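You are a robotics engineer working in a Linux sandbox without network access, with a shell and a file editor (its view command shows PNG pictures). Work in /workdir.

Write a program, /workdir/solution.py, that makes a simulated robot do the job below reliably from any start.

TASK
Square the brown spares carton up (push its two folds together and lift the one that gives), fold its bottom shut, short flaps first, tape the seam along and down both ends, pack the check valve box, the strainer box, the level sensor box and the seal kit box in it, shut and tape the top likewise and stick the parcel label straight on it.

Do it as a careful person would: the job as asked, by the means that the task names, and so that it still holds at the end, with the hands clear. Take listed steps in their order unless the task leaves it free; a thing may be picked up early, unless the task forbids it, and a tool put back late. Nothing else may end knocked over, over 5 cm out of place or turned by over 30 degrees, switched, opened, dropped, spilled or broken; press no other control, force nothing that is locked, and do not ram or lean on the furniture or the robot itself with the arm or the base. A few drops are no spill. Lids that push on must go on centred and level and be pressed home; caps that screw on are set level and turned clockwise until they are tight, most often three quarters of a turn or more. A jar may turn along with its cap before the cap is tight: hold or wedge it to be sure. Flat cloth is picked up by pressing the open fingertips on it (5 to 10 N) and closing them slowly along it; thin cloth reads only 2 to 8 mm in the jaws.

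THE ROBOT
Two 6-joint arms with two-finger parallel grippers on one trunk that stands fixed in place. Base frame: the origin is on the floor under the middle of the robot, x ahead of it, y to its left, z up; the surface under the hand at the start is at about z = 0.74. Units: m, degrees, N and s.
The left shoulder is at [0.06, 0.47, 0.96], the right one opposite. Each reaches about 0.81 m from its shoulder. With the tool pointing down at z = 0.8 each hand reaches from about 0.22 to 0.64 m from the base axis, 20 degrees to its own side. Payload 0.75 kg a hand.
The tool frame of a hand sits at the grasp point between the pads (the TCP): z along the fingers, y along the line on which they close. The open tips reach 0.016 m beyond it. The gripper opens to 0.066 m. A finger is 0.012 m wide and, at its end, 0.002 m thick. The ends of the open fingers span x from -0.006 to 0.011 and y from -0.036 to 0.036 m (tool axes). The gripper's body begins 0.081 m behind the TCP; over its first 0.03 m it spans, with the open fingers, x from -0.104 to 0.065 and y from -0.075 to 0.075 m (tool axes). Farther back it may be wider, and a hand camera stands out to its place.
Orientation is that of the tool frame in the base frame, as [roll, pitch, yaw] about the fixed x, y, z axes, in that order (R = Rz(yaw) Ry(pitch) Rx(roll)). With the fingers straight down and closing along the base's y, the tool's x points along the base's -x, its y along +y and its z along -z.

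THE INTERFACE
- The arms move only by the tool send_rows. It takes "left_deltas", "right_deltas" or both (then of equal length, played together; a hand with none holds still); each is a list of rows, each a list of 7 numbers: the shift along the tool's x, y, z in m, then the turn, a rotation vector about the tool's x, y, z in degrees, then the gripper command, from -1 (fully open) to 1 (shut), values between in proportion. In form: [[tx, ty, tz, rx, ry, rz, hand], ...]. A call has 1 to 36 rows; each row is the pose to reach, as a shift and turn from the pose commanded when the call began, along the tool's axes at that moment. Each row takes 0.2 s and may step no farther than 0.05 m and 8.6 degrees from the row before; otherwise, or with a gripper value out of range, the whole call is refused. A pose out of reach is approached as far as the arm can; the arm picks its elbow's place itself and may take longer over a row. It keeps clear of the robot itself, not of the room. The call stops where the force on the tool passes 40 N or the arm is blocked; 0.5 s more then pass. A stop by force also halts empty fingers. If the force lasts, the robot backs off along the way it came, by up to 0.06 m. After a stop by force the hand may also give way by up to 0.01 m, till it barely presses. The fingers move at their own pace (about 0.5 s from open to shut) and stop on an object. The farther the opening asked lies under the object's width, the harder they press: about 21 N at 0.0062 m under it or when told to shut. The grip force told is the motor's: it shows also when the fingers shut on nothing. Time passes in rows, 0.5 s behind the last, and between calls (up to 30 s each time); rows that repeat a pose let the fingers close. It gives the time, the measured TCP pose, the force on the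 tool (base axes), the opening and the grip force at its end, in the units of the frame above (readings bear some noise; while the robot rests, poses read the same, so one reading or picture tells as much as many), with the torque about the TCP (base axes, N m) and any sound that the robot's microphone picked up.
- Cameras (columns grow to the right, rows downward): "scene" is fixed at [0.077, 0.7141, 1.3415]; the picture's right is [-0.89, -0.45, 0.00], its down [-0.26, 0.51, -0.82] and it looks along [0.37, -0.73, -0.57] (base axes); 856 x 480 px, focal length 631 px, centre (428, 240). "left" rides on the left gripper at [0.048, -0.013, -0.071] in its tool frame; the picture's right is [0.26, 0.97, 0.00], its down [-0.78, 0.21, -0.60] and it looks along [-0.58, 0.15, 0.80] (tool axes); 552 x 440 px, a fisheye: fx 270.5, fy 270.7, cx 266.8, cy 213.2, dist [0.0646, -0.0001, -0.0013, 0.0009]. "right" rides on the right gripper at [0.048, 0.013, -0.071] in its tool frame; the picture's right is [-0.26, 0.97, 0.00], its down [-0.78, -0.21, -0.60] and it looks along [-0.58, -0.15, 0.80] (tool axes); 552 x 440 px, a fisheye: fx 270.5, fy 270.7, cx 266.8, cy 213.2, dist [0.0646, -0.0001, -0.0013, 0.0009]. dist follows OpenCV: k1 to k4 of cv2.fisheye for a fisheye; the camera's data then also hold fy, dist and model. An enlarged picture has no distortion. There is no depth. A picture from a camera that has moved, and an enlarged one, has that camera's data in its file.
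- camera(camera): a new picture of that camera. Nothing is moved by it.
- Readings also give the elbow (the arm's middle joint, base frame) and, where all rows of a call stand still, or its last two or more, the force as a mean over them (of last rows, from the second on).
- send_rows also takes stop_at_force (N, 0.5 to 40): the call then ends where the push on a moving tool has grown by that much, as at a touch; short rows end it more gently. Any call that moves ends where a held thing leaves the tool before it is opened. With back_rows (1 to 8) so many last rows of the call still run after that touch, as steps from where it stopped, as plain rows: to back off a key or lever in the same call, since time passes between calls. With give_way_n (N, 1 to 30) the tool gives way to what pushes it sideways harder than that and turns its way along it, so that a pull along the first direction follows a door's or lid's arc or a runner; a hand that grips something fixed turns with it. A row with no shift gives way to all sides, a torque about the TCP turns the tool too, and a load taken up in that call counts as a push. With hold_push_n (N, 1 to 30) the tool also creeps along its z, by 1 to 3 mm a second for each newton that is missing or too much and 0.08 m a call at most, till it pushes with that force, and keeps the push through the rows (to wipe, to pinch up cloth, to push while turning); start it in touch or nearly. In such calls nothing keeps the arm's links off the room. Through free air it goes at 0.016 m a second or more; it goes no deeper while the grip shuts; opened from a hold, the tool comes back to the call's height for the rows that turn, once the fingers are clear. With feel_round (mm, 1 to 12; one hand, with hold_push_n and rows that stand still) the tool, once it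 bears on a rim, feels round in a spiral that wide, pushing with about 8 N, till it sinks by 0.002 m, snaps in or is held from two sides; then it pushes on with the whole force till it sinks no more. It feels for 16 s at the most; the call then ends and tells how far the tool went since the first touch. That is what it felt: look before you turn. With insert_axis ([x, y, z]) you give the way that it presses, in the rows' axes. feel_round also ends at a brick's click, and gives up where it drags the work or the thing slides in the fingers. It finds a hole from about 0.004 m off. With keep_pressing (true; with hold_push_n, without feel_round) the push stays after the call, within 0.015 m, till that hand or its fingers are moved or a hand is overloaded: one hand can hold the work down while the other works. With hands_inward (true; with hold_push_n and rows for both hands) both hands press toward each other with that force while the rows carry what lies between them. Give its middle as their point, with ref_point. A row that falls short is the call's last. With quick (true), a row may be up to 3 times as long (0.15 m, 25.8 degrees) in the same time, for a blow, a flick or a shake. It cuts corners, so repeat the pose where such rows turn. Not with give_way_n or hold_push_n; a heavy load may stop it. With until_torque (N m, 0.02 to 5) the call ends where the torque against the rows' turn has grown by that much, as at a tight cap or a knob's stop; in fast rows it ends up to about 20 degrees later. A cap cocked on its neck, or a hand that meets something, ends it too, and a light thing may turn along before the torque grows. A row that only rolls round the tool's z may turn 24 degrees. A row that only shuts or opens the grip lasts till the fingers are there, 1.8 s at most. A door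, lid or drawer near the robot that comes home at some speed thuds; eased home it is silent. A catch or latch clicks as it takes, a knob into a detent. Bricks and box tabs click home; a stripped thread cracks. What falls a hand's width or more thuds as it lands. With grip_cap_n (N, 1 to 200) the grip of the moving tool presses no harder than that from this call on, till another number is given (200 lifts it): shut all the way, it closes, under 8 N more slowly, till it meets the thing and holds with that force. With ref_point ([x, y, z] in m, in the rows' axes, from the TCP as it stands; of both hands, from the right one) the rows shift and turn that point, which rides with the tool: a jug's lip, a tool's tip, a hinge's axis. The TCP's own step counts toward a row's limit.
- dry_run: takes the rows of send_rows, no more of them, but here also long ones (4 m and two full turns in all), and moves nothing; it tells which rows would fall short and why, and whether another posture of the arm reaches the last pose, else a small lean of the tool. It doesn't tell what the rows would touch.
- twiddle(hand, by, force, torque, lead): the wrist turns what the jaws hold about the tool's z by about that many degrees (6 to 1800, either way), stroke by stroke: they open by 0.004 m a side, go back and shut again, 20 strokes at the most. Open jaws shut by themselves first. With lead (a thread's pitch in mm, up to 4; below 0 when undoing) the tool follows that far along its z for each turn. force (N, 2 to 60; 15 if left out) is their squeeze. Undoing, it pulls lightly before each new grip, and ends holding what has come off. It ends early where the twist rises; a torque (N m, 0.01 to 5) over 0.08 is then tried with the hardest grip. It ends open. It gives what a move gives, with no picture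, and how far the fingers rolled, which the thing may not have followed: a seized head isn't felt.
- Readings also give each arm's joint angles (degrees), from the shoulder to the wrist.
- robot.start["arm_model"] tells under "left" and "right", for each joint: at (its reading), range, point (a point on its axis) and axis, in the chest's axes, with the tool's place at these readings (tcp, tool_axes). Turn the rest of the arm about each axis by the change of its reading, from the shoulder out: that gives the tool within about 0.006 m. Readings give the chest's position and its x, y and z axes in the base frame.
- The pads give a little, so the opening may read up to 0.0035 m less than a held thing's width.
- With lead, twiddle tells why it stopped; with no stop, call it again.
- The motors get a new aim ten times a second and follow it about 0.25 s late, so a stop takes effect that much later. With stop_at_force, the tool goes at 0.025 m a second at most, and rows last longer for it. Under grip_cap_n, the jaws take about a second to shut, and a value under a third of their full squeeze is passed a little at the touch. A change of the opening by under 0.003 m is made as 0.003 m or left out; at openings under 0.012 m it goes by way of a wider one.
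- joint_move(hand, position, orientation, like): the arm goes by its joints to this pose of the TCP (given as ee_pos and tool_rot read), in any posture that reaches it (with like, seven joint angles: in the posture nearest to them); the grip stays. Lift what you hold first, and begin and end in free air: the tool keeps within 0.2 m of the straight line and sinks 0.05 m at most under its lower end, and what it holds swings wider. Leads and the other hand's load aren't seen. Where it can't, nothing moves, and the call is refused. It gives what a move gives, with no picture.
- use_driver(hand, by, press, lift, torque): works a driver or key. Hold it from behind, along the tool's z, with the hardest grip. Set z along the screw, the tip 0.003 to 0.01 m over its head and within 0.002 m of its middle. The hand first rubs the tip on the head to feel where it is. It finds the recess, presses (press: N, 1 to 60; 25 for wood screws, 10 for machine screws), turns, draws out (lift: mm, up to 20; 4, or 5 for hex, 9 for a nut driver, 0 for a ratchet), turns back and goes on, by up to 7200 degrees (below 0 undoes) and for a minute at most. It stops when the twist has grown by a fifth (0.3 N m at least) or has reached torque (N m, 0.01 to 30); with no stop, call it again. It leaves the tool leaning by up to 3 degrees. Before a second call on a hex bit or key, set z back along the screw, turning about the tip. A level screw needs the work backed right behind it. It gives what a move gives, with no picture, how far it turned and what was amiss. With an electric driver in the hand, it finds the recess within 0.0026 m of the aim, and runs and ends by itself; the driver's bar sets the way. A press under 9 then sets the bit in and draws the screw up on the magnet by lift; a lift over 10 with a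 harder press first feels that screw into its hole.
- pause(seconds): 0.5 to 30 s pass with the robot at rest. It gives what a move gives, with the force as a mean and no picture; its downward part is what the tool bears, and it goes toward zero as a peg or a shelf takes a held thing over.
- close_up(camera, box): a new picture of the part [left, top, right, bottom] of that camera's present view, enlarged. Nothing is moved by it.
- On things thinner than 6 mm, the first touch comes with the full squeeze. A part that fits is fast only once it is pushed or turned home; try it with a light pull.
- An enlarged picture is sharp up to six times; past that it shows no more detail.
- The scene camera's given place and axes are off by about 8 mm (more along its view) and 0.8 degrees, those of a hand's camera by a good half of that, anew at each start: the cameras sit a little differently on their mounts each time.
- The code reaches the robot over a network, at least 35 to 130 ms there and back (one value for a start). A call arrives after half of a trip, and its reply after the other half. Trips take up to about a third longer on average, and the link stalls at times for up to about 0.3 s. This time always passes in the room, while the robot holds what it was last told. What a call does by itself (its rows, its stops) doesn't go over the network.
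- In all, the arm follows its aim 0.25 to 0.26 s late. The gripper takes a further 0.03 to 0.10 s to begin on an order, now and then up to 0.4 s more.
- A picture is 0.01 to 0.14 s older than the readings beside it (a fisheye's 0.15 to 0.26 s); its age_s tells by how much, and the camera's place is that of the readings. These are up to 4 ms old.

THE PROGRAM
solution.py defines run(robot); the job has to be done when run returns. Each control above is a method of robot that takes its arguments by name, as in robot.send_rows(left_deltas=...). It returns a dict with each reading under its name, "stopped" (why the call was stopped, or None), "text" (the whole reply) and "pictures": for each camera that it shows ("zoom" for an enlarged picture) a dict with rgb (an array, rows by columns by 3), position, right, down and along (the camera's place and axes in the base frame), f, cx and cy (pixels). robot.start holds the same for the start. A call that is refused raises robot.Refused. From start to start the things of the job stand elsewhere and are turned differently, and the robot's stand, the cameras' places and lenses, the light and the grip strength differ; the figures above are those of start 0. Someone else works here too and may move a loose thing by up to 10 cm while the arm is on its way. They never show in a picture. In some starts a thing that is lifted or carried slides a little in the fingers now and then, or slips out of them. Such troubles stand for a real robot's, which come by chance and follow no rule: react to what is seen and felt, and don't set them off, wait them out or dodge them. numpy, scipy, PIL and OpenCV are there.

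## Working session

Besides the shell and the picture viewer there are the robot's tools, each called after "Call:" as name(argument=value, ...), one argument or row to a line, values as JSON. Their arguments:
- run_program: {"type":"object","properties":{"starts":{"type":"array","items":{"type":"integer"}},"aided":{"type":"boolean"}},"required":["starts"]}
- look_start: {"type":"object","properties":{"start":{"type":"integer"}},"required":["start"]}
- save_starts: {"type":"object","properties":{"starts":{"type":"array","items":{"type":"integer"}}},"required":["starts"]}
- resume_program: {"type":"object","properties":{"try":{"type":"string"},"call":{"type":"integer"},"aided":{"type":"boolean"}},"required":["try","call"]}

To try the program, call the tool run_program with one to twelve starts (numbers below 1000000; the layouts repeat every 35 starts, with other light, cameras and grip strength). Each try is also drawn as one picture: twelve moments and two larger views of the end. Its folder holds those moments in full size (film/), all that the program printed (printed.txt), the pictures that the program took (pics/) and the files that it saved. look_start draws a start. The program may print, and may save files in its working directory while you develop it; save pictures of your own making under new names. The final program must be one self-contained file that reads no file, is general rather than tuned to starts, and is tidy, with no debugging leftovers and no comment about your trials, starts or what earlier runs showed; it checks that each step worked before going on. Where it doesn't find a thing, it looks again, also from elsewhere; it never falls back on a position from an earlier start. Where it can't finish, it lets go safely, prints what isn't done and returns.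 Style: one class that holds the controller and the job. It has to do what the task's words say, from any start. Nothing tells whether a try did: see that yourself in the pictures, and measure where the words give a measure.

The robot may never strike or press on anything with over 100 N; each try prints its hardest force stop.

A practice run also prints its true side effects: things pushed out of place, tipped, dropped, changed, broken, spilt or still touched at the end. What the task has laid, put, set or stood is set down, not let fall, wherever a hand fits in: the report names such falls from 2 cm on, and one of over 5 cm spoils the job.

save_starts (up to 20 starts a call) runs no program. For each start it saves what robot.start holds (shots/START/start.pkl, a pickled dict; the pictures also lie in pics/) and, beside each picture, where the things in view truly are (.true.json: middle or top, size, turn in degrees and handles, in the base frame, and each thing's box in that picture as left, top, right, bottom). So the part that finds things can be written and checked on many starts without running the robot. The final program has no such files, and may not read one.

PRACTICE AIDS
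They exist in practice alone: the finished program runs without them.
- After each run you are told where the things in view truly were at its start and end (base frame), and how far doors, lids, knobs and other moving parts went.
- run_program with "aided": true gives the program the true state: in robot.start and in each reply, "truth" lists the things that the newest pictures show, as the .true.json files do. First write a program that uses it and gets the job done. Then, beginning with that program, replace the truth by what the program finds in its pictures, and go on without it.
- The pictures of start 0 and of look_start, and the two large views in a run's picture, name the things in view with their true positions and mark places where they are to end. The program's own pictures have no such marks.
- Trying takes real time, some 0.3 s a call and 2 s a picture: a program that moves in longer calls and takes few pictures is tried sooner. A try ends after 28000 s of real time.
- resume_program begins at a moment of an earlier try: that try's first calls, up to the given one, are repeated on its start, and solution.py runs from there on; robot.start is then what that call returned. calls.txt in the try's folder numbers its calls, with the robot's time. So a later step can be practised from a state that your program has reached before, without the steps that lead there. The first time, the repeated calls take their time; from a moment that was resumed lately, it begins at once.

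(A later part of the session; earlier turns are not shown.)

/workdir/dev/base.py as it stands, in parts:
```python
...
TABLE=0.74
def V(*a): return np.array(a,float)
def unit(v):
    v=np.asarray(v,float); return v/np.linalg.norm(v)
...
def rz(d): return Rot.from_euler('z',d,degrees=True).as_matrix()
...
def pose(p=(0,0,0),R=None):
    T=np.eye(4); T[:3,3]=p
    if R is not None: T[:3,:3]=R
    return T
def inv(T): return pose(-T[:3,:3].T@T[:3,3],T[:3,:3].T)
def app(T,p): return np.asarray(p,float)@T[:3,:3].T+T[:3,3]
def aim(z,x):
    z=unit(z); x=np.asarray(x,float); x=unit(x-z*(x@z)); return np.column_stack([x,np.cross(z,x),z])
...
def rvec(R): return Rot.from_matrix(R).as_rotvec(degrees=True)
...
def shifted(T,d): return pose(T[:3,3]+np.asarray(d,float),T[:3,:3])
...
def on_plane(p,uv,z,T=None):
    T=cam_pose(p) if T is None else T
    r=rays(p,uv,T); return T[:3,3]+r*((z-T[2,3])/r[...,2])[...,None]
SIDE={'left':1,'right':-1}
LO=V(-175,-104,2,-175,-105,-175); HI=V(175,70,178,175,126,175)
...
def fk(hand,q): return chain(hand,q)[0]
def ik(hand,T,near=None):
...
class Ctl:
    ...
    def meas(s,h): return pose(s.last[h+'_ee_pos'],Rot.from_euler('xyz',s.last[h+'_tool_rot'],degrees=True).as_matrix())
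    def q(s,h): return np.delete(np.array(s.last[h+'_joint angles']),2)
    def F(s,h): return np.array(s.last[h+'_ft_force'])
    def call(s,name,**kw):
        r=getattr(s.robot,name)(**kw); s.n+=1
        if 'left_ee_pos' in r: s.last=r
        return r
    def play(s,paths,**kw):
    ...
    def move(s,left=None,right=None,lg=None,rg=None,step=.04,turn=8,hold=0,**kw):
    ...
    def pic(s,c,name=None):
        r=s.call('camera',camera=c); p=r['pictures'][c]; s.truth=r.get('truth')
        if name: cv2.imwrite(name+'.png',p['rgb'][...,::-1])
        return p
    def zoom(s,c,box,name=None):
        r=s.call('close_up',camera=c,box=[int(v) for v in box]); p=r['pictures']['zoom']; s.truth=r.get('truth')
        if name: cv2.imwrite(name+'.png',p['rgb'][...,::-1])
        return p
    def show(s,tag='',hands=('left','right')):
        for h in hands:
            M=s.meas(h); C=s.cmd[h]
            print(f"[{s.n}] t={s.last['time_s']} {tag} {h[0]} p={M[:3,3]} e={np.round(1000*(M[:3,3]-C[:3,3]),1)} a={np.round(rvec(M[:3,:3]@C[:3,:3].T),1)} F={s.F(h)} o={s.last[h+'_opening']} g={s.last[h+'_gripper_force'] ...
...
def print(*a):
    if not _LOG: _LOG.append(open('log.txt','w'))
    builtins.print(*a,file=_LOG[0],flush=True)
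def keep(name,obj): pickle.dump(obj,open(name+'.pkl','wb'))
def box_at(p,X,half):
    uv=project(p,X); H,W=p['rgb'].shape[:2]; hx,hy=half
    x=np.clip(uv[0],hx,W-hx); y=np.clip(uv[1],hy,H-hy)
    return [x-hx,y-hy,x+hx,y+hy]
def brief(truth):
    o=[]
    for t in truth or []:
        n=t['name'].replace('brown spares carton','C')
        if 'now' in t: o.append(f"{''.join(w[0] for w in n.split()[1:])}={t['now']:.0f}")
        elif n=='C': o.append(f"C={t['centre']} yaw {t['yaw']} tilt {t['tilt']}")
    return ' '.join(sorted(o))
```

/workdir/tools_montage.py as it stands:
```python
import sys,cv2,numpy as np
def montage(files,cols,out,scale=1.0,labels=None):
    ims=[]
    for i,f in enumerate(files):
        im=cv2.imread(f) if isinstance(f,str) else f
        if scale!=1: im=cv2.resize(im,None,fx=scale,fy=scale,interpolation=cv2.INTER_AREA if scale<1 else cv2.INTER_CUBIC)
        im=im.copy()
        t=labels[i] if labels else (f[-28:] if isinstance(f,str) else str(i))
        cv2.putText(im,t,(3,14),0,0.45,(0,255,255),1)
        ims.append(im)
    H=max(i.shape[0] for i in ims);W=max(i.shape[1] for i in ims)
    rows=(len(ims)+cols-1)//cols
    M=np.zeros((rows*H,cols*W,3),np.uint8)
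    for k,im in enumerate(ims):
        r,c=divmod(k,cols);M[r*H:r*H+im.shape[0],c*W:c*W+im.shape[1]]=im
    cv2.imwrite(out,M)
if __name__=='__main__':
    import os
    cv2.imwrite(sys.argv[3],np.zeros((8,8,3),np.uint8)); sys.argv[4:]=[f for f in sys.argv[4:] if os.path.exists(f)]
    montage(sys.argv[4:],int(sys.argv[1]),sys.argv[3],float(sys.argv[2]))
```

View /workdir/tmp/m.png

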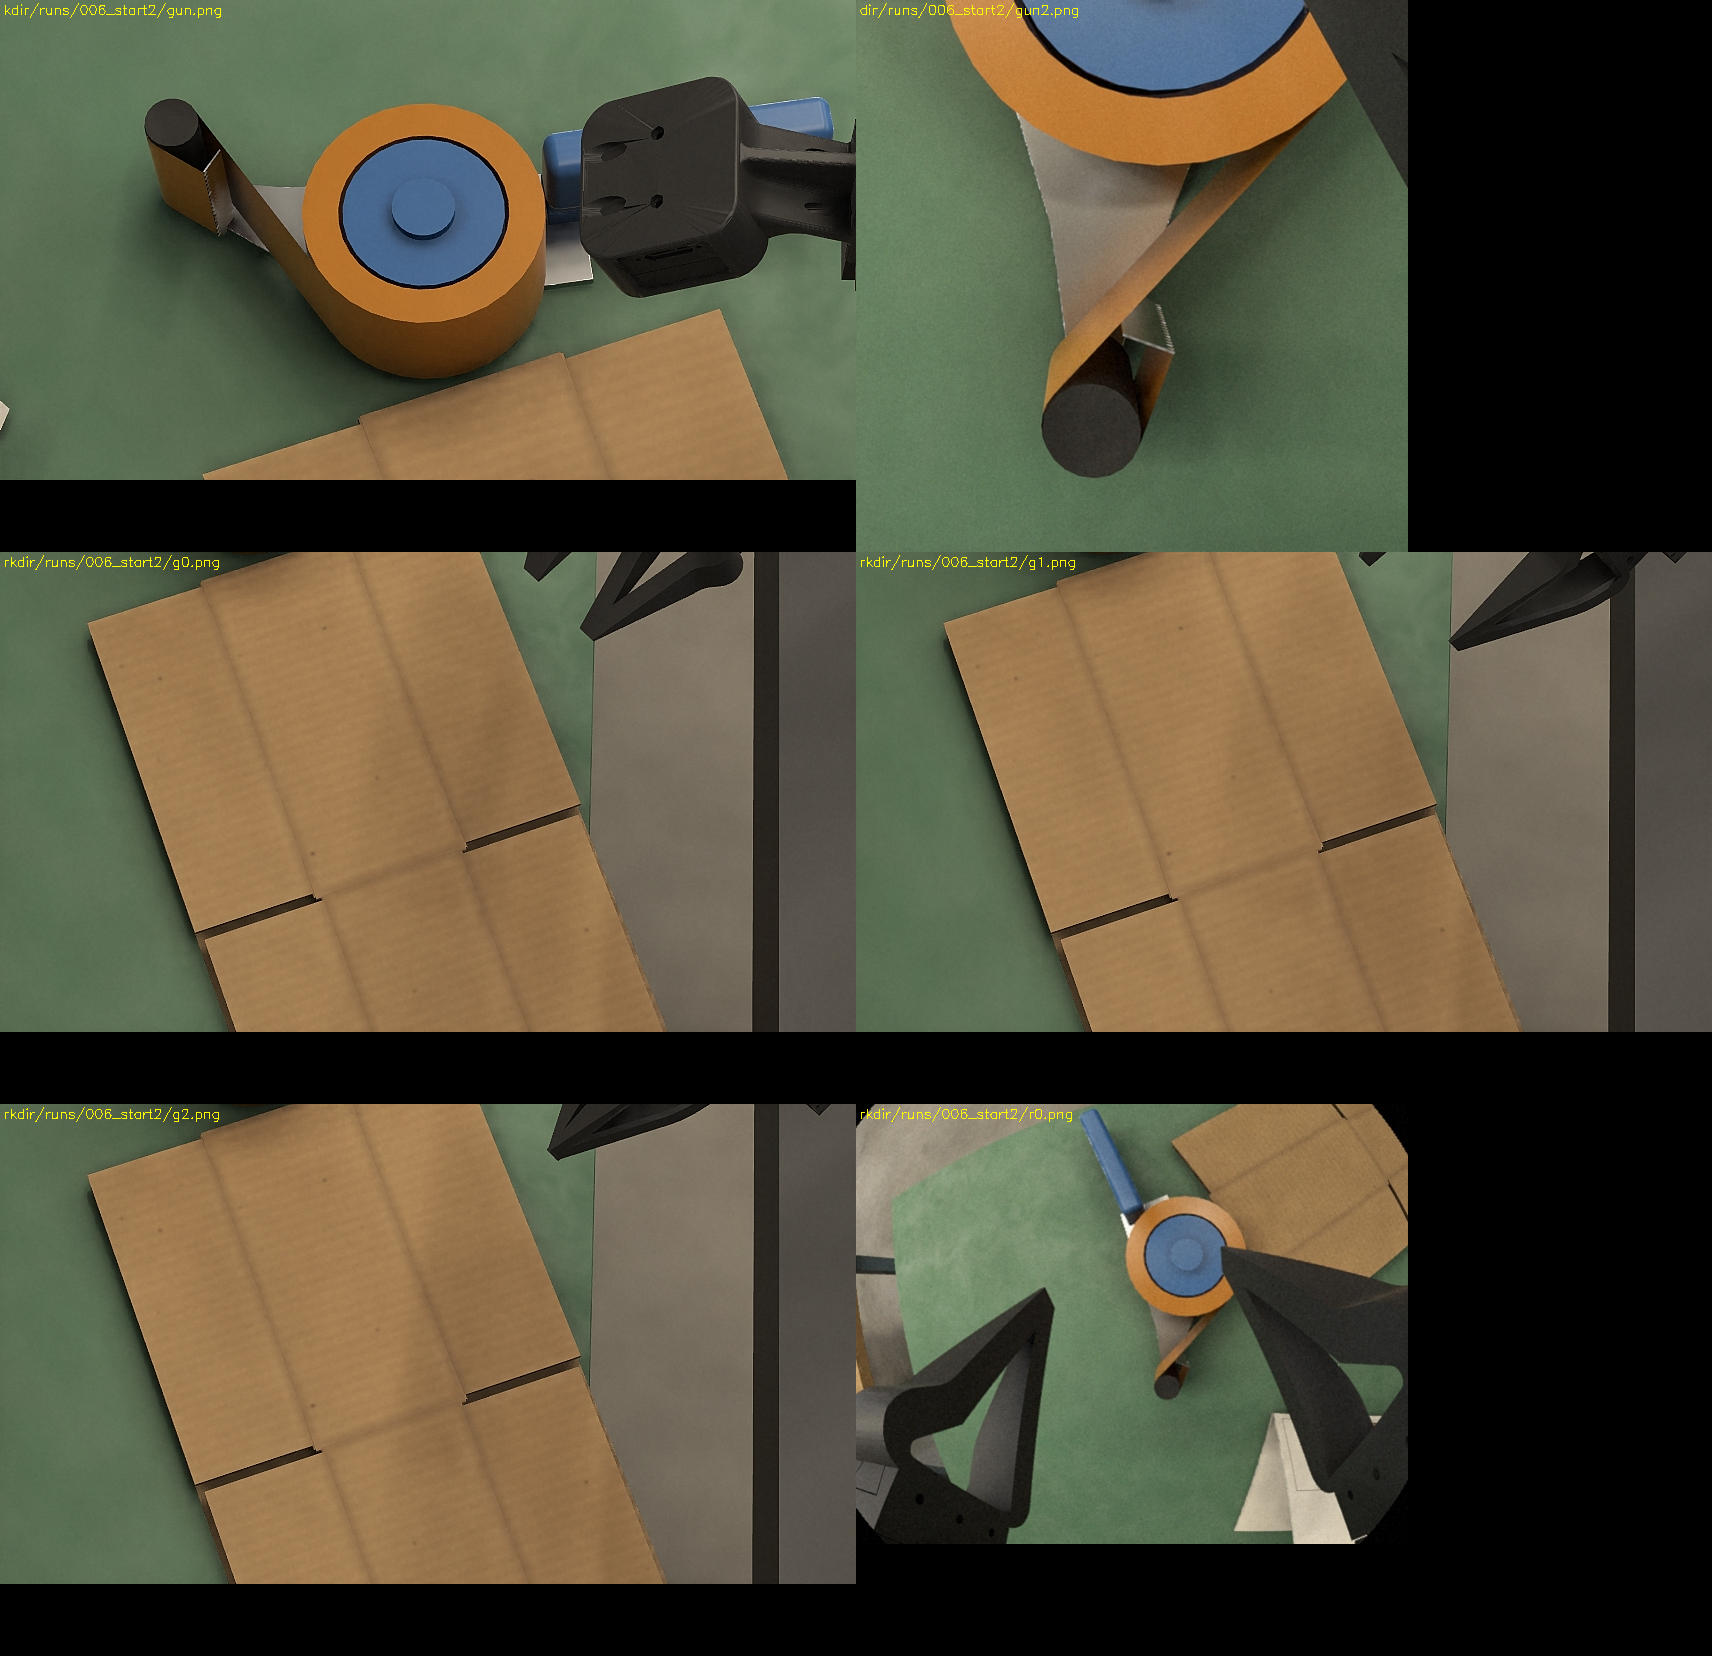

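```bash
cd /workdir; python3 - <<'E'
exec(open('dev/base.py').read().split('import builtins')[0])
import pickle
z,tr=pickle.load(open('runs/006_start2/gun.pkl','rb'))
print({k:v for k,v in z.items() if k!='rgb'})
G=pose((.46,-.481,0),rz(12))
def m(n,uv,h): print(n,app(inv(G),on_plane(z,uv,h))*1000)
m('roller',[[172,122],[145,123],[199,121]],.793)
m('roll',[[424,212],[303,212],[546,212]],.793)
m('hub',[[424,212],[342,212],[506,212]],.793)
m('cap',[[423,207],[392,207],[455,207]],.798)
m('blade',[[205,172],[220,150]],.793)
m('handle',[[545,140],[830,98],[832,125]],.785)
m('plate',[[545,287],[592,279]],.742)
z,tr=pickle.load(open('runs/006_start2/r0.pkl','rb'))
m('roller',[[310,283],[298,283],[323,283]],.793)
m('roll',[[331,151]],.793)
m('handle',[[232,10],[278,105]],.785)
z,tr=pickle.load(open('runs/006_start2/gun2.pkl','rb'))
m('roller',[[235,430],[186,430],[285,430]],.793)
m('blade',[[317,352],[266,335]],.793)
E
```

```text
{'position': array([0.4058, 0.1607, 1.768 ]), 'right': array([-0.9981, -0.0613,  0.    ]), 'down': array([-0.0599,  0.9763, -0.208 ]), 'along': array([ 0.0127, -0.2076, -0.9781]), 'f': 2461.3, 'cx': 542.1, 'cy': 1141.3, 'age_s': 0.091}
roller [[143.999  -48.0981 793.    ]
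 [155.9155 -49.3726 793.    ]
 [132.0802 -46.8233 793.    ]]
roll [[ 39.4304  12.4263 793.    ]
 [ 92.1295   4.564  793.    ]
 [-13.7043  20.3535 793.    ]]
hub [[ 39.4304  12.4263 793.    ]
 [ 75.1438   7.0981 793.    ]
 [  3.7169  17.7544 793.    ]]
cap [[ 39.7384  13.1615 798.    ]
 [ 53.1769  11.1565 798.    ]
 [ 25.8664  15.2311 798.    ]]
blade [[132.4637 -21.3254 793.    ]
 [124.5936 -31.1448 793.    ]]
handle [[ -19.3276  -20.1703  785.    ]
 [-148.9462  -22.161   785.    ]
 [-147.5      -8.6459  785.    ]]
plate [[-12.4956  25.8697 742.    ]
 [-34.5028  25.0415 742.    ]]
roller [[147.3987 -47.1558 793.    ]
 [143.0477 -57.3771 793.    ]
 [152.1893 -36.1096 793.    ]]
roll [[ 45.4277  17.297  793.    ]]
handle [[-131.1447   -4.319   785.    ]
 [ -14.1208   -7.1559  785.    ]]
roller [[147.9685 -46.2622 793.    ]
 [143.4494 -57.5048 793.    ]
 [152.5217 -34.9345 793.    ]]
blade [[137.277  -20.0387 793.    ]
 [128.666  -29.6552 793.    ]]
```

```bash
cd /workdir
cat > dev/e3.py <<'E'
def thing(tr,n): return [t for t in tr if t['name']==n][0]
def state(c,tag,X=None,half=(130,73)):
    sc=c.robot.start['pictures']['scene'] if not hasattr(c,'sc') else c.sc
    c.zoom('scene',box_at(sc,V(.42,-.2,.8) if X is None else X,half),f's{c.n:03d}_{tag}'); print('   ',tag,brief(c.truth))
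def run(robot):
    c=Ctl(robot); sc=c.sc=robot.start['pictures']['scene']
    t=thing(robot.start['truth'],'brown spares carton'); C=pose((*t['centre'][:2],TABLE),rz(t['yaw']))
    for i,(yaw,g) in enumerate([(0,-1),(90,-1)]):
        P=(.45,-.25,.92); v=unit(V(*P)-sc['position']); 
        zt=unit(V(0,0,-1)+v*v[2]); R=aim(zt,np.cross(v,zt)*-1)@rz(yaw)
        T=pose(P,R); print(ik('right',T))
        r=c.move(right=T,rg=g,hold=4); c.show(i,['right'])
        z=c.zoom('scene',box_at(sc,V(*P)-.07*zt,(110,62)),f'g{i}'); keep(f'g{i}',(z,c.meas('right')))
    ex,ey=C[:3,0],C[:3,1]; up=V(0,0,1)
    RL=aim(ex*np.sin(.7)-up*np.cos(.7),-ex); RR=aim(-ex*np.sin(.7)-up*np.cos(.7),ex)
    tipL=V(.006,0,.016); tipR=V(.006,0,.016)
    def at(R,tip,p): return pose(app(C,p)-R@tip,R)
    print(ik('left',at(RL,tipL,(-.13,0,0))),ik('right',at(RR,tipR,(.28,0,0))))
    c.move(left=at(RL,tipL,(-.13,0,.15)),right=at(RR,tipR,(.28,0,.15)))
    c.move(left=at(RL,tipL,(-.13,0,.03)),right=at(RR,tipR,(.28,0,.03)),hold=2); c.show('above')
    dz={}
    for h,T in (('left',at(RL,tipL,(-.13,0,-.03))),('right',at(RR,tipR,(.28,0,-.03)))):
        r=c.move(**{h:T},step=.004,stop_at_force=6); c.show('touch',[h]); dz[h]=c.meas(h)[2,3]-T[2,3]-.03; print(dz)
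        c.move(**{h:c.cmd[h]},hold=2); c.show('stay',[h])
        c.move(**{h:shifted(c.cmd[h],(0,0,.02))},hold=2); c.show('up',[h])
        c.move(**{h:shifted(c.cmd[h],(0,0,-.02))},hold=2); c.show('down',[h])
    state(c,'a')
    c.move(left=at(RL,tipL,(-.11,0,dz['left'])),right=at(RR,tipR,(.26,0,dz['right'])),step=.005,hold=2); c.show('in')
    c.move(right=at(RR,tipR,(.25,0,dz['right'])),step=.005,hold=2); c.show('in2')
    state(c,'b')
    for a0,a1 in ((0,15),(15,45),(45,90)):
        W=[at(RR,tipR,(.11+.14*np.cos(np.radians(a)),0,dz['right']+.14*np.sin(np.radians(a)))) for a in np.arange(a0+3,a1+1,3)]
        c.move(right=W,hold=2); c.show(a1); state(c,f'c{a1}')
    c.move(right=shifted(c.cmd['right'],ex*.08),step=.01,hold=2); state(c,'free')
    c.call('pause',seconds=10); state(c,'free10')
E
./mk dev/base.py dev/e3.py
```

```text
(no output)
```

Call:
run_program(
  starts=[10],
  aided=true,
)

```text
start 10: the program ran to its end; ended at 50 s after 28 calls; force stops 0; side effects: none; picture: runs/007_start10/film.png
truly, at the start (base frame, m): brown spares carton middle [0.414, -0.162, 0.742], turned -87.0 degrees; check valve box middle [0.314, 0.261, 0.757], turned 28.0 degrees; brown spares carton inside top [0.372, -0.165, 0.818], turned -87.0 degrees; strainer box middle [0.261, 0.108, 0.76], turned -146.0 degrees; level sensor box middle [0.372, 0.105, 0.755], turned 45.0 degrees; seal kit box middle [0.475, 0.076, 0.754], turned 72.0 degrees; parcel label middle [0.591, 0.129, 0.815], turned -111.0 degrees; brown spares carton back bottom flap middle [0.336, -0.317, 0.751], turned to 0.0 degrees (shut 90.0, open 0.0); brown spares carton front bottom flap middle [0.328, -0.167, 0.742], turned to 0.0 degrees (shut 90.0, open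 0.0); brown spares carton left bottom flap middle [0.329, -0.132, 0.748], turned to 0.0 degrees (shut 90.0, open 0.0); brown spares carton back wall middle [0.422, -0.312, 0.751], turned to 178.0 degrees (shut 90.0, open 0.0); brown spares carton left wall middle [0.412, -0.127, 0.748], turned to 2.0 degrees (shut 90.0, open 0.0); brown spares carton right bottom flap middle [0.342, -0.352, 0.744], turned to -0.0 degrees (shut 90.0, open 0.0); brown spares carton right wall middle [0.424, -0.347, 0.744], turned to 2.0 degrees (shut 90.0, open 0.0); brown spares carton back top flap middle [0.508, -0.307, 0.751], turned to 0.0 degrees (shut 90.0, open 0.0); brown spares carton front top flap middle [0.5, -0.157, 0.742], turned to 0.0 degrees (shut 90.0, open 0.0)
truly, at the end (base frame, m): brown spares carton middle [0.414, -0.162, 0.742], turned -87.0 degrees; check valve box middle [0.314, 0.261, 0.757], turned 28.0 degrees; brown spares carton inside top [0.372, -0.165, 0.818], turned -87.0 degrees; strainer box middle [0.261, 0.108, 0.76], turned -146.0 degrees; level sensor box middle [0.372, 0.105, 0.755], turned 45.0 degrees; seal kit box middle [0.475, 0.076, 0.754], turned 72.0 degrees; parcel label middle [0.591, 0.129, 0.815], turned -111.0 degrees; brown spares carton left wall middle [0.412, -0.127, 0.748], turned to 2.0 degrees (shut 90.0, open 0.0); brown spares carton left bottom flap middle [0.329, -0.132, 0.748], turned to 0.0 degrees (shut 90.0, open 0.0); brown spares carton left top flap middle [0.494, -0.123, 0.748], turned to 0.0 degrees (shut 90.0, open 0.0); brown spares carton front bottom flap middle [0.328, -0.167, 0.742], turned to 0.0 degrees (shut 90.0, open 0.0); brown spares carton front top flap middle [0.5, -0.157, 0.742], turned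 to 0.0 degrees (shut 90.0, open 0.0); brown spares carton back wall middle [0.422, -0.312, 0.751], turned to 178.0 degrees (shut 90.0, open 0.0); brown spares carton right wall middle [0.424, -0.347, 0.744], turned to 2.0 degrees (shut 90.0, open 0.0); brown spares carton right bottom flap middle [0.342, -0.352, 0.744], turned to -0.0 degrees (shut 90.0, open 0.0); brown spares carton back bottom flap middle [0.336, -0.317, 0.751], turned to 0.0 degrees (shut 90.0, open 0.0)
truly, parts that move: brown spares carton back bottom flap turns from 90 (shut) to 0 (open) degrees: 0 at the start, 0 to 0 on the way, 0 at the end; brown spares carton front bottom flap turns from 90 (shut) to 0 (open) degrees: 0 at the start, 0 to 0 on the way, 0 at the end; brown spares carton left bottom flap turns from 90 (shut) to 0 (open) degrees: 0 at the start, 0 to 0 on the way, 0 at the end; brown spares carton back wall turns from 90 (shut) to 0 (open) degrees: 178 at the start, 178 to 178 on the way, 178 at the end; brown spares carton left wall turns from 90 (shut) to 0 (open) degrees: 2 at the start, 2 to 2 on the way, 2 at the end; brown spares carton right bottom flap turns from 90 (shut) to 0 (open) degrees: -0 at the start, -0 to -0 on the way, -0 at the end; brown spares carton right wall turns from 90 (shut) to 0 (open) degrees: 2 at the start, 2 to 2 on the way, 2 at the end; brown spares carton back top flap turns from 90 (shut) to 0 (open) degrees: 0 at the start, 0 to 0 on the way, 0 at the end
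```

```bash
cd /workdir; R=$(./last); cat $R/log.txt | cut -c1-300;  python3 tools_montage.py 3 0.75 tmp/m.png $R/g0.png $R/g1.png $R/s*.png
```

```text
[  37.9097   39.32     63.4174  -19.8646  103.6237 -127.6015]
[1] t=5.6 0 r p=[ 0.4513 -0.2503  0.923 ] e=[ 1.3 -0.3  3. ] a=[ 0.4 -0.3 -0.4] F=[5.1 1.6 4. ] o=0.0659 g=0.2
[ 37.9097  39.32    63.4174 -19.8646 103.6237 -37.6015]
[3] t=9.5 1 r p=[ 0.4511 -0.2495  0.9224] e=[1.1 0.5 2.4] a=[ 0.4 -0.   0.3] F=[-3.4 -3.7  0.5] o=0.0659 g=0.1
[ 47.2364  51.0749  78.9016  56.965   29.4402 -85.7249] [ -15.7551   37.2952  110.2808   46.2022   57.6869 -143.077 ]
[6] t=14.2 above l p=[ 0.4063 -0.0283  0.7927] e=[-0.6 -1.8  6.6] a=[-0.5 -0.1 -0.2] F=[-3.7  3.3  4.5] o=0.0659 g=0.0
[6] t=14.2 above r p=[ 0.43   -0.4442  0.7906] e=[1.  3.1 4.5] a=[ 0.7 -0.6 -0.1] F=[ 2.1 -1.2  5.3] o=0.0659 g=0.0
STOP 7 stopped in row 5 (left hand): the force on the tool changed by as much as was asked; the commanded pose now lies on the row's line, as far along as the tool got
[7] t=15.8 touch l p=[ 0.405  -0.0253  0.7739] e=[0. 0. 0.] a=[0. 0. 0.] F=[ 0.5 -0.5 -3.8] o=0.0659 g=0.2
{'left': np.float64(0.017797218880022087)}
[8] t=16.9 stay l p=[ 0.405  -0.0253  0.7741] e=[0.  0.  0.2] a=[0. 0. 0.] F=[ 0.6  0.9 -2.4] o=0.0659 g=0.1
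[9] t=18.1 up l p=[ 0.4044 -0.0246  0.7861] e=[-0.6  0.7 -7.8] a=[0.4 0.3 0. ] F=[ 11.  -12.   -8.8] o=0.0659 g=0.0
[10] t=19.3 down l p=[ 0.4063 -0.0277  0.7887] e=[ 1.3 -2.4 14.8] a=[-0.9 -0.6 -0.2] F=[-1.4  4.1  3.9] o=0.0659 g=0.1
STOP 11 stopped in row 3 (right hand): the force on the tool changed by as much as was asked; the commanded pose now lies on the row's line, as far along as the tool got
[11] t=20.5 touch r p=[ 0.4295 -0.4448  0.7879] e=[0. 0. 0.] a=[0. 0. 0.] F=[-1.5  2.  -2.2] o=0.0659 g=0.1
{'left': np.float64(0.017797218880022087), 'right': np.float64(0.0317972188800221)}
[12] t=21.6 stay r p=[ 0.4295 -0.4448  0.788 ] e=[0.  0.  0.1] a=[0. 0. 0.] F=[-1.2  1.7 -2. ] o=0.0659 g=0.0
[13] t=22.8 up r p=[ 0.4277 -0.4442  0.8019] e=[-1.8  0.6 -6. ] a=[ 0.2  1.  -0.3] F=[ 6.5 -2.2 -9.5] o=0.0659 g=0.2
[14] t=24.0 down r p=[ 0.4307 -0.4448  0.7936] e=[1.2 0.  5.7] a=[-0.1 -0.4 -0. ] F=[-3.5  0.1  4.8] o=0.0659 g=0.0
    a C=[0.414, -0.162, 0.742] yaw -87.0 tilt 0 bbf=0 bw=178 lbf=0 ltf=0 lw=2 rbf=-0 rtf=-0 rw=2
[16] t=26.1 in l p=[ 0.4103 -0.0482  0.7958] e=[ 2.4 -1.8 21.9] a=[-1.1 -0.7 -0.2] F=[-7.4  8.3  5.6] o=0.0659 g=0.0
[16] t=26.1 in r p=[ 0.4277 -0.4282  0.7884] e=[-0.2 -0.8  0.5] a=[ 0.2 -0.1 -0.1] F=[ 4.5 -1.9 -1. ] o=0.0659 g=0.0
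[17] t=27.5 in2 l p=[ 0.4103 -0.0487  0.7962] e=[ 2.4 -2.3 22.3] a=[-1.2 -0.7 -0.2] F=[-6.5  6.8  5. ] o=0.0659 g=0.0
[17] t=27.5 in2 r p=[ 0.4266 -0.4183  0.787 ] e=[-0.8 -0.9 -0.9] a=[ 0.2  0.2 -0. ] F=[ 9.1 -2.9 -3.7] o=0.0659 g=0.0
    b C=[0.414, -0.162, 0.742] yaw -87.0 tilt 0 bbf=0 btf=0 bw=178 lbf=0 ltf=0 lw=2 rbf=-0 rtf=-0 rw=2
[19] t=29.5 15 l p=[ 0.4105 -0.0491  0.7961] e=[ 2.6 -2.7 22.2] a=[-1.3 -0.7 -0.2] F=[-6.   6.4  4.6] o=0.0659 g=0.1
[19] t=29.5 15 r p=[ 0.4261 -0.4138  0.818 ] e=[-1.  -1.2 -6.1] a=[ 0.3  0.9 -0.3] F=[ 8.7 -1.6 -9.4] o=0.0659 g=0.0
    c15 C=[0.414, -0.162, 0.742] yaw -87.0 tilt 0 bbf=0 bw=178 fbf=0 lbf=0 ltf=0 lw=2 rbf=-0 rtf=-0 rw=2
[21] t=32.6 45 l p=[ 0.4106 -0.0492  0.7959] e=[ 2.7 -2.8 22. ] a=[-1.3 -0.7 -0.2] F=[-4.5  5.3  3.8] o=0.0659 g=0.0
[21] t=32.6 45 r p=[ 0.4235 -0.3783  0.8797] e=[-1.7 -1.9 -7.2] a=[ 0.1  1.2 -0.2] F=[ 4.  -0.7 -8.6] o=0.0659 g=0.0
    c45 C=[0.414, -0.162, 0.742] yaw -87.0 tilt 0 bw=178 fbf=0 ftf=0 lbf=0 ltf=0 lw=2 rbf=-0 rtf=-0 rw=2
[23] t=36.7 90 l p=[ 0.4108 -0.0492  0.7955] e=[ 2.9 -2.8 21.6] a=[-1.3 -0.7 -0.2] F=[-3.4  2.9  3.4] o=0.0659 g=0.1
[23] t=36.7 90 r p=[ 0.417  -0.2806  0.9203] e=[-3.1 -3.  -7.6] a=[-0.5  1.3  0.2] F=[-0.6 -1.9 -5.9] o=0.0659 g=0.1
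    c90 C=[0.414, -0.162, 0.742] yaw -87.0 tilt 0 bbf=0 btf=0 bw=178 fbf=0 ftf=0 lbf=0 ltf=0 lw=2 rw=2
    free C=[0.414, -0.162, 0.742] yaw -87.0 tilt 0 bbf=0 bw=178 fbf=0 ftf=0 lbf=0 ltf=0 lw=2 rbf=-0 rw=2
    free10 C=[0.414, -0.162, 0.742] yaw -87.0 tilt 0 bbf=0 bw=178 fbf=0 ftf=0 lbf=0 ltf=0 lw=2 rbf=-0 rw=2
```

View /workdir/tmp/m.png

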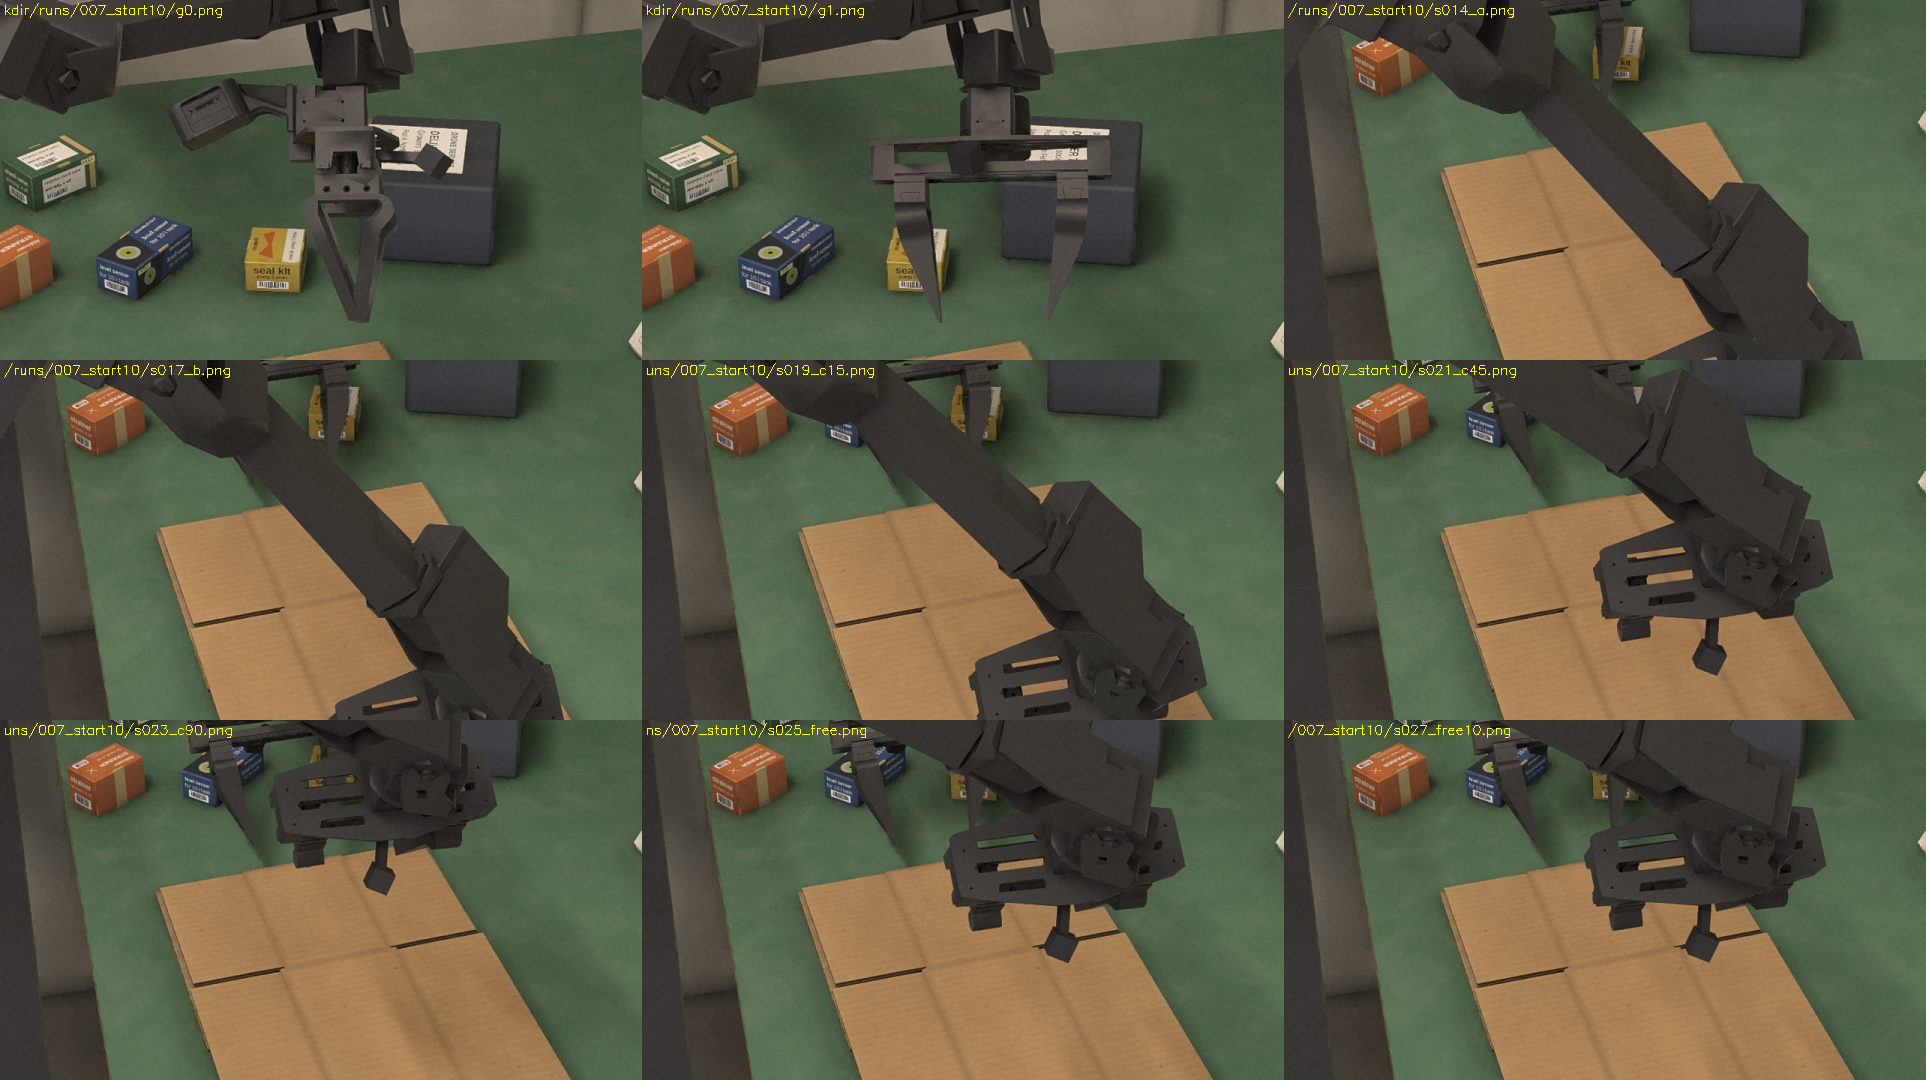

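```bash
cd /workdir; cat >> dev/base.py <<'E'
def thing(tr,n): return [t for t in tr if t['name']==n][0]
def mount(h):
    s=SIDE[h]
    return pose([.048,-.013*s,-.071],Rot.from_matrix(np.column_stack([unit([.26*s,.97,0]),unit([-.78,.21*s,-.6]),unit([-.58,.15*s,.8])])).as_matrix())
def hand_points(w=.066):
    P=[]
    for sy in (-1,1):
        P+=[(x,sy*(w/2+.002),.016) for x in (-.006,.008)]+[(x,sy*(w/2+y),-.06) for x in (-.031,.028) for y in (.006,.028)]
        P+=[(x,sy*.075,z) for x in (-.025,.025) for z in (-.075,-.105)]+[(x,sy*.025,z) for x in (.04,.065) for z in (-.065,-.095)]
        P+=[(x,sy*.022,z) for x in (-.115,-.06) for z in (-.085,-.135)]+[(x,sy*.035,z) for x in (-.035,.035) for z in (-.15,-.22)]
    return np.array(P)
def jrows(h,qa,qb,step=.04,turn=8):
    n=1
    while True:
        Ts=[fk(h,qa+(qb-qa)*i/n) for i in range(n+1)]
        if all(np.linalg.norm(a[:3,3]-b[:3,3])<=step and np.linalg.norm(rvec(a[:3,:3].T@b[:3,:3]))<=turn for a,b in zip(Ts,Ts[1:])): return Ts[1:]
        n+=1
def jgo(c,h,q,hold=0,**kw):
    Ts=jrows(h,ik(h,c.cmd[h],c.q(h)),np.asarray(q,float),**kw)
    return c.play({h:[(T,c.grip[h]) for T in Ts+[Ts[-1]]*hold]})
E
cat > dev/e4.py <<'E'
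def run(robot):
    c=Ctl(robot); rng=np.random.default_rng(1)
    t=thing(robot.start['truth'],'brown spares carton'); C=pose((*t['centre'][:2],TABLE),rz(t['yaw'])); mid=app(C,(.075,0,0))
    park=V(-20,-10,80,0,90,0); D=[]
    for h in SIDE: jgo(c,h,park)
    S=[c.pic('scene')]
    for h in ('right','left'):
        k=0
        while k<26:
            cp=V(rng.uniform(.25,.6),mid[1]+rng.uniform(-.25,.3),rng.uniform(.9,1.12))
            z=unit(mid+rng.normal(0,.04,3)*V(1,1,0)-cp)
            if z[2]>-.6: continue
            T=pose(cp,aim(z,rng.normal(size=3)))@inv(mount(h)); q=ik(h,T)
            if q is None or (q<LO+8).any() or (q>HI-8).any() or q[4]<18 or abs(q[3])>80 or q[2]<22 or abs(q[5])>150: continue
            Ts=jrows(h,ik(h,c.cmd[h],c.q(h)),q)
            P=np.concatenate([app(A,hand_points()) for A in Ts])
            if P[:,2].min()<.85 or P[:,0].max()>.68 or P[:,0].min()<.2: continue
            r=jgo(c,h,q,hold=2); k+=1
            def rec(qprev):
                p=c.pic(h); p['rgb']=cv2.imencode('.jpg',p['rgb'],[1,95])[1]
                D.append(dict(h=h,qc=q,qprev=qprev,cmd=c.cmd[h],meas=c.meas(h),q=c.q(h),F=c.F(h),M=np.array(c.last[h+'_moment']),pic=p,r={a:b for a,b in r.items() if a not in('pictures','truth','text')}))
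            rec(ik(h,Ts[-2]) if len(Ts)>1 else q)
            if k%5==0:
                for sg in (1,-1):
                    q2=q+sg*V(4,-4,-4,6,6,8)
                    jgo(c,h,q2); r=jgo(c,h,q,hold=2); rec(q2)
        jgo(c,h,park)
    keep('cal',dict(D=D,C=C,S=S,truth=robot.start['truth']))
E
./mk dev/base.py dev/e4.py
```

```text
(no output)
```

Call:
run_program(
  starts=[30,22,14],
  aided=true,
)

```text
start 30: the program ran to its end; ended at 293 s after 171 calls; force stops 0; side effects: none; picture: runs/008_start30/film.png
truly, at the start (base frame, m): brown spares carton middle [0.46, -0.025, 0.742], turned -90.0 degrees; check valve box middle [0.597, 0.34, 0.757], turned -95.0 degrees; brown spares carton inside top [0.418, -0.025, 0.818], turned -90.0 degrees; strainer box middle [0.355, 0.339, 0.76], turned 125.0 degrees; level sensor box middle [0.454, 0.218, 0.755], turned -4.0 degrees; seal kit box middle [0.508, 0.321, 0.754], turned -29.0 degrees; parcel label middle [0.61, 0.23, 0.815], turned -90.0 degrees; brown spares carton front bottom flap middle [0.374, -0.025, 0.742], turned to 0.0 degrees (shut 90.0, open 0.0); brown spares carton left bottom flap middle [0.378, 0.01, 0.748], turned to 0.0 degrees (shut 90.0, open 0.0); brown spares carton back bottom flap middle [0.374, -0.175, 0.751], turned to 0.0 degrees (shut 90.0, open 0.0); brown spares carton left wall middle [0.46, 0.01, 0.748], turned to 2.0 degrees (shut 90.0, open 0.0); brown spares carton back wall middle [0.46, -0.175, 0.751], turned to 178.0 degrees (shut 90.0, open 0.0); brown spares carton left top flap middle [0.542, 0.01, 0.748], turned to 0.0 degrees (shut 90.0, open 0.0); brown spares carton front top flap middle [0.546, -0.025, 0.742], turned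 to 0.0 degrees (shut 90.0, open 0.0); brown spares carton back top flap middle [0.546, -0.175, 0.751], turned to 0.0 degrees (shut 90.0, open 0.0); label feeder middle [0.636, 0.23, 0.777], turned -90.0 degrees
truly, at the end (base frame, m): check valve box middle [0.597, 0.34, 0.757], turned -95.0 degrees; brown spares carton inside top [0.418, -0.025, 0.818], turned -90.0 degrees; strainer box middle [0.355, 0.339, 0.76], turned 125.0 degrees; level sensor box middle [0.454, 0.218, 0.755], turned -4.0 degrees; seal kit box middle [0.508, 0.321, 0.754], turned -29.0 degrees; parcel label middle [0.61, 0.23, 0.815], turned -90.0 degrees
truly, parts that move: brown spares carton front bottom flap turns from 90 (shut) to 0 (open) degrees: 0 at the start, 0 to 0 on the way, 0 at the end; brown spares carton left bottom flap turns from 90 (shut) to 0 (open) degrees: 0 at the start, 0 to 0 on the way, 0 at the end; brown spares carton back bottom flap turns from 90 (shut) to 0 (open) degrees: 0 at the start, 0 to 0 on the way, 0 at the end; brown spares carton left wall turns from 90 (shut) to 0 (open) degrees: 2 at the start, 2 to 2 on the way, 2 at the end; brown spares carton back wall turns from 90 (shut) to 0 (open) degrees: 178 at the start, 178 to 178 on the way, 178 at the end; brown spares carton left top flap turns from 90 (shut) to 0 (open) degrees: 0 at the start, 0 to 0 on the way, 0 at the end; brown spares carton front top flap turns from 90 (shut) to 0 (open) degrees: 0 at the start, 0 to 0 on the way, 0 at the end; brown spares carton back top flap turns from 90 (shut) to 0 (open) degrees: 0 at the start, 0 to 0 on the way, 0 at the end

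start 22: the program ran to its end; ended at 281 s after 171 calls; force stops 0; side effects: none; picture: runs/008_start22/film.png
truly, at the start (base frame, m): brown spares carton middle [0.444, -0.166, 0.742], turned -89.0 degrees; check valve box middle [0.391, 0.05, 0.757], turned 105.0 degrees; brown spares carton inside top [0.402, -0.167, 0.818], turned -89.0 degrees; strainer box middle [0.503, 0.172, 0.76], turned -176.0 degrees; level sensor box middle [0.554, -0.001, 0.755], turned -164.0 degrees; seal kit box middle [0.383, 0.154, 0.754], turned -39.0 degrees; parcel label middle [0.639, 0.126, 0.815], turned -85.0 degrees; brown spares carton left bottom flap middle [0.361, -0.132, 0.748], turned to 0.0 degrees (shut 90.0, open 0.0); brown spares carton front bottom flap middle [0.357, -0.167, 0.742], turned to 0.0 degrees (shut 90.0, open 0.0); brown spares carton left wall middle [0.443, -0.131, 0.748], turned to 2.0 degrees (shut 90.0, open 0.0); brown spares carton back bottom flap middle [0.359, -0.317, 0.751], turned to 0.0 degrees (shut 90.0, open 0.0); brown spares carton back wall middle [0.445, -0.316, 0.751], turned to 178.0 degrees (shut 90.0, open 0.0); brown spares carton left top flap middle [0.526, -0.13, 0.748], turned to 0.0 degrees (shut 90.0, open 0.0); brown spares carton right bottom flap middle [0.363, -0.352, 0.744], turned to -0.0 degrees (shut 90.0, open 0.0); brown spares carton front top flap middle [0.53, -0.165, 0.742], turned to 0.0 degrees (shut 90.0, open 0.0); brown spares carton right wall middle [0.446, -0.351, 0.744], turned to 2.0 degrees (shut 90.0, open 0.0)
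truly, at the end (base frame, m): brown spares carton middle [0.444, -0.166, 0.742], turned -89.0 degrees; check valve box middle [0.391, 0.05, 0.757], turned 105.0 degrees; brown spares carton inside top [0.402, -0.167, 0.818], turned -89.0 degrees; strainer box middle [0.503, 0.172, 0.76], turned -176.0 degrees; level sensor box middle [0.554, -0.001, 0.755], turned -164.0 degrees; seal kit box middle [0.383, 0.154, 0.754], turned -39.0 degrees; parcel label middle [0.639, 0.126, 0.815], turned -85.0 degrees
truly, parts that move: brown spares carton left bottom flap turns from 90 (shut) to 0 (open) degrees: 0 at the start, 0 to 0 on the way, 0 at the end; brown spares carton front bottom flap turns from 90 (shut) to 0 (open) degrees: 0 at the start, 0 to 0 on the way, 0 at the end; brown spares carton left wall turns from 90 (shut) to 0 (open) degrees: 2 at the start, 2 to 2 on the way, 2 at the end; brown spares carton back bottom flap turns from 90 (shut) to 0 (open) degrees: 0 at the start, 0 to 0 on the way, 0 at the end; brown spares carton back wall turns from 90 (shut) to 0 (open) degrees: 178 at the start, 178 to 178 on the way, 178 at the end; brown spares carton left top flap turns from 90 (shut) to 0 (open) degrees: 0 at the start, 0 to 0 on the way, 0 at the end; brown spares carton right bottom flap turns from 90 (shut) to 0 (open) degrees: -0 at the start, -0 to -0 on the way, -0 at the end; brown spares carton front top flap turns from 90 (shut) to 0 (open) degrees: 0 at the start, 0 to 0 on the way, 0 at the end

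start 14: the program ran to its end; ended at 292 s after 170 calls; force stops 0; side effects: none; picture: runs/008_start14/film.png
truly, at the start (base frame, m): brown spares carton middle [0.417, -0.181, 0.742], turned -88.0 degrees; check valve box middle [0.47, 0.027, 0.757], turned -165.0 degrees; brown spares carton inside top [0.375, -0.183, 0.818], turned -88.0 degrees; strainer box middle [0.405, 0.126, 0.76], turned 55.0 degrees; level sensor box middle [0.302, 0.059, 0.755], turned 96.0 degrees; seal kit box middle [0.488, 0.253, 0.754], turned 151.0 degrees; parcel label middle [0.577, 0.062, 0.815], turned -93.0 degrees; brown spares carton left bottom flap middle [0.333, -0.149, 0.748], turned to 0.0 degrees (shut 90.0, open 0.0); brown spares carton left wall middle [0.415, -0.146, 0.748], turned to 2.0 degrees (shut 90.0, open 0.0); brown spares carton front bottom flap middle [0.33, -0.185, 0.742], turned to 0.0 degrees (shut 90.0, open 0.0); brown spares carton left top flap middle [0.498, -0.143, 0.748], turned to 0.0 degrees (shut 90.0, open 0.0); brown spares carton front top flap middle [0.503, -0.178, 0.742], turned to 0.0 degrees (shut 90.0, open 0.0); brown spares carton back bottom flap middle [0.336, -0.334, 0.751], turned to 0.0 degrees (shut 90.0, open 0.0); brown spares carton back wall middle [0.422, -0.331, 0.751], turned to 178.0 degrees (shut 90.0, open 0.0); brown spares carton back top flap middle [0.508, -0.328, 0.751], turned to 0.0 degrees (shut 90.0, open 0.0); label feeder middle [0.603, 0.061, 0.777], turned -93.0 degrees
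truly, at the end (base frame, m): brown spares carton middle [0.417, -0.181, 0.742], turned -88.0 degrees; check valve box middle [0.47, 0.027, 0.757], turned -165.0 degrees; brown spares carton inside top [0.375, -0.183, 0.818], turned -88.0 degrees; strainer box middle [0.405, 0.126, 0.76], turned 55.0 degrees; level sensor box middle [0.302, 0.059, 0.755], turned 96.0 degrees; seal kit box middle [0.488, 0.253, 0.754], turned 151.0 degrees; parcel label middle [0.577, 0.062, 0.815], turned -93.0 degrees; blue tape gun middle [0.493, -0.593, 0.769], turned 12.0 degrees
truly, parts that move: brown spares carton left bottom flap turns from 90 (shut) to 0 (open) degrees: 0 at the start, 0 to 0 on the way, 0 at the end; brown spares carton left wall turns from 90 (shut) to 0 (open) degrees: 2 at the start, 2 to 2 on the way, 2 at the end; brown spares carton front bottom flap turns from 90 (shut) to 0 (open) degrees: 0 at the start, 0 to 0 on the way, 0 at the end; brown spares carton left top flap turns from 90 (shut) to 0 (open) degrees: 0 at the start, 0 to 0 on the way, 0 at the end; brown spares carton front top flap turns from 90 (shut) to 0 (open) degrees: 0 at the start, 0 to 0 on the way, 0 at the end; brown spares carton back bottom flap turns from 90 (shut) to 0 (open) degrees: 0 at the start, 0 to 0 on the way, 0 at the end; brown spares carton back wall turns from 90 (shut) to 0 (open) degrees: 178 at the start, 178 to 178 on the way, 178 at the end; brown spares carton back top flap turns from 90 (shut) to 0 (open) degrees: 0 at the start, 0 to 0 on the way, 0 at the end
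```

```bash
cd /workdir; ls runs; du -sh runs; df -h . | tail -1; cat $(./last)/log.txt
```

```text
003_start10
004_start10
005_start2
006_start2
007_start10
008_start14
008_start22
008_start30
164M	runs
/dev/vda        252G  1.7G   80G   3% /cat: /workdir/runs/008_start30/log.txt: No such file or directory
```

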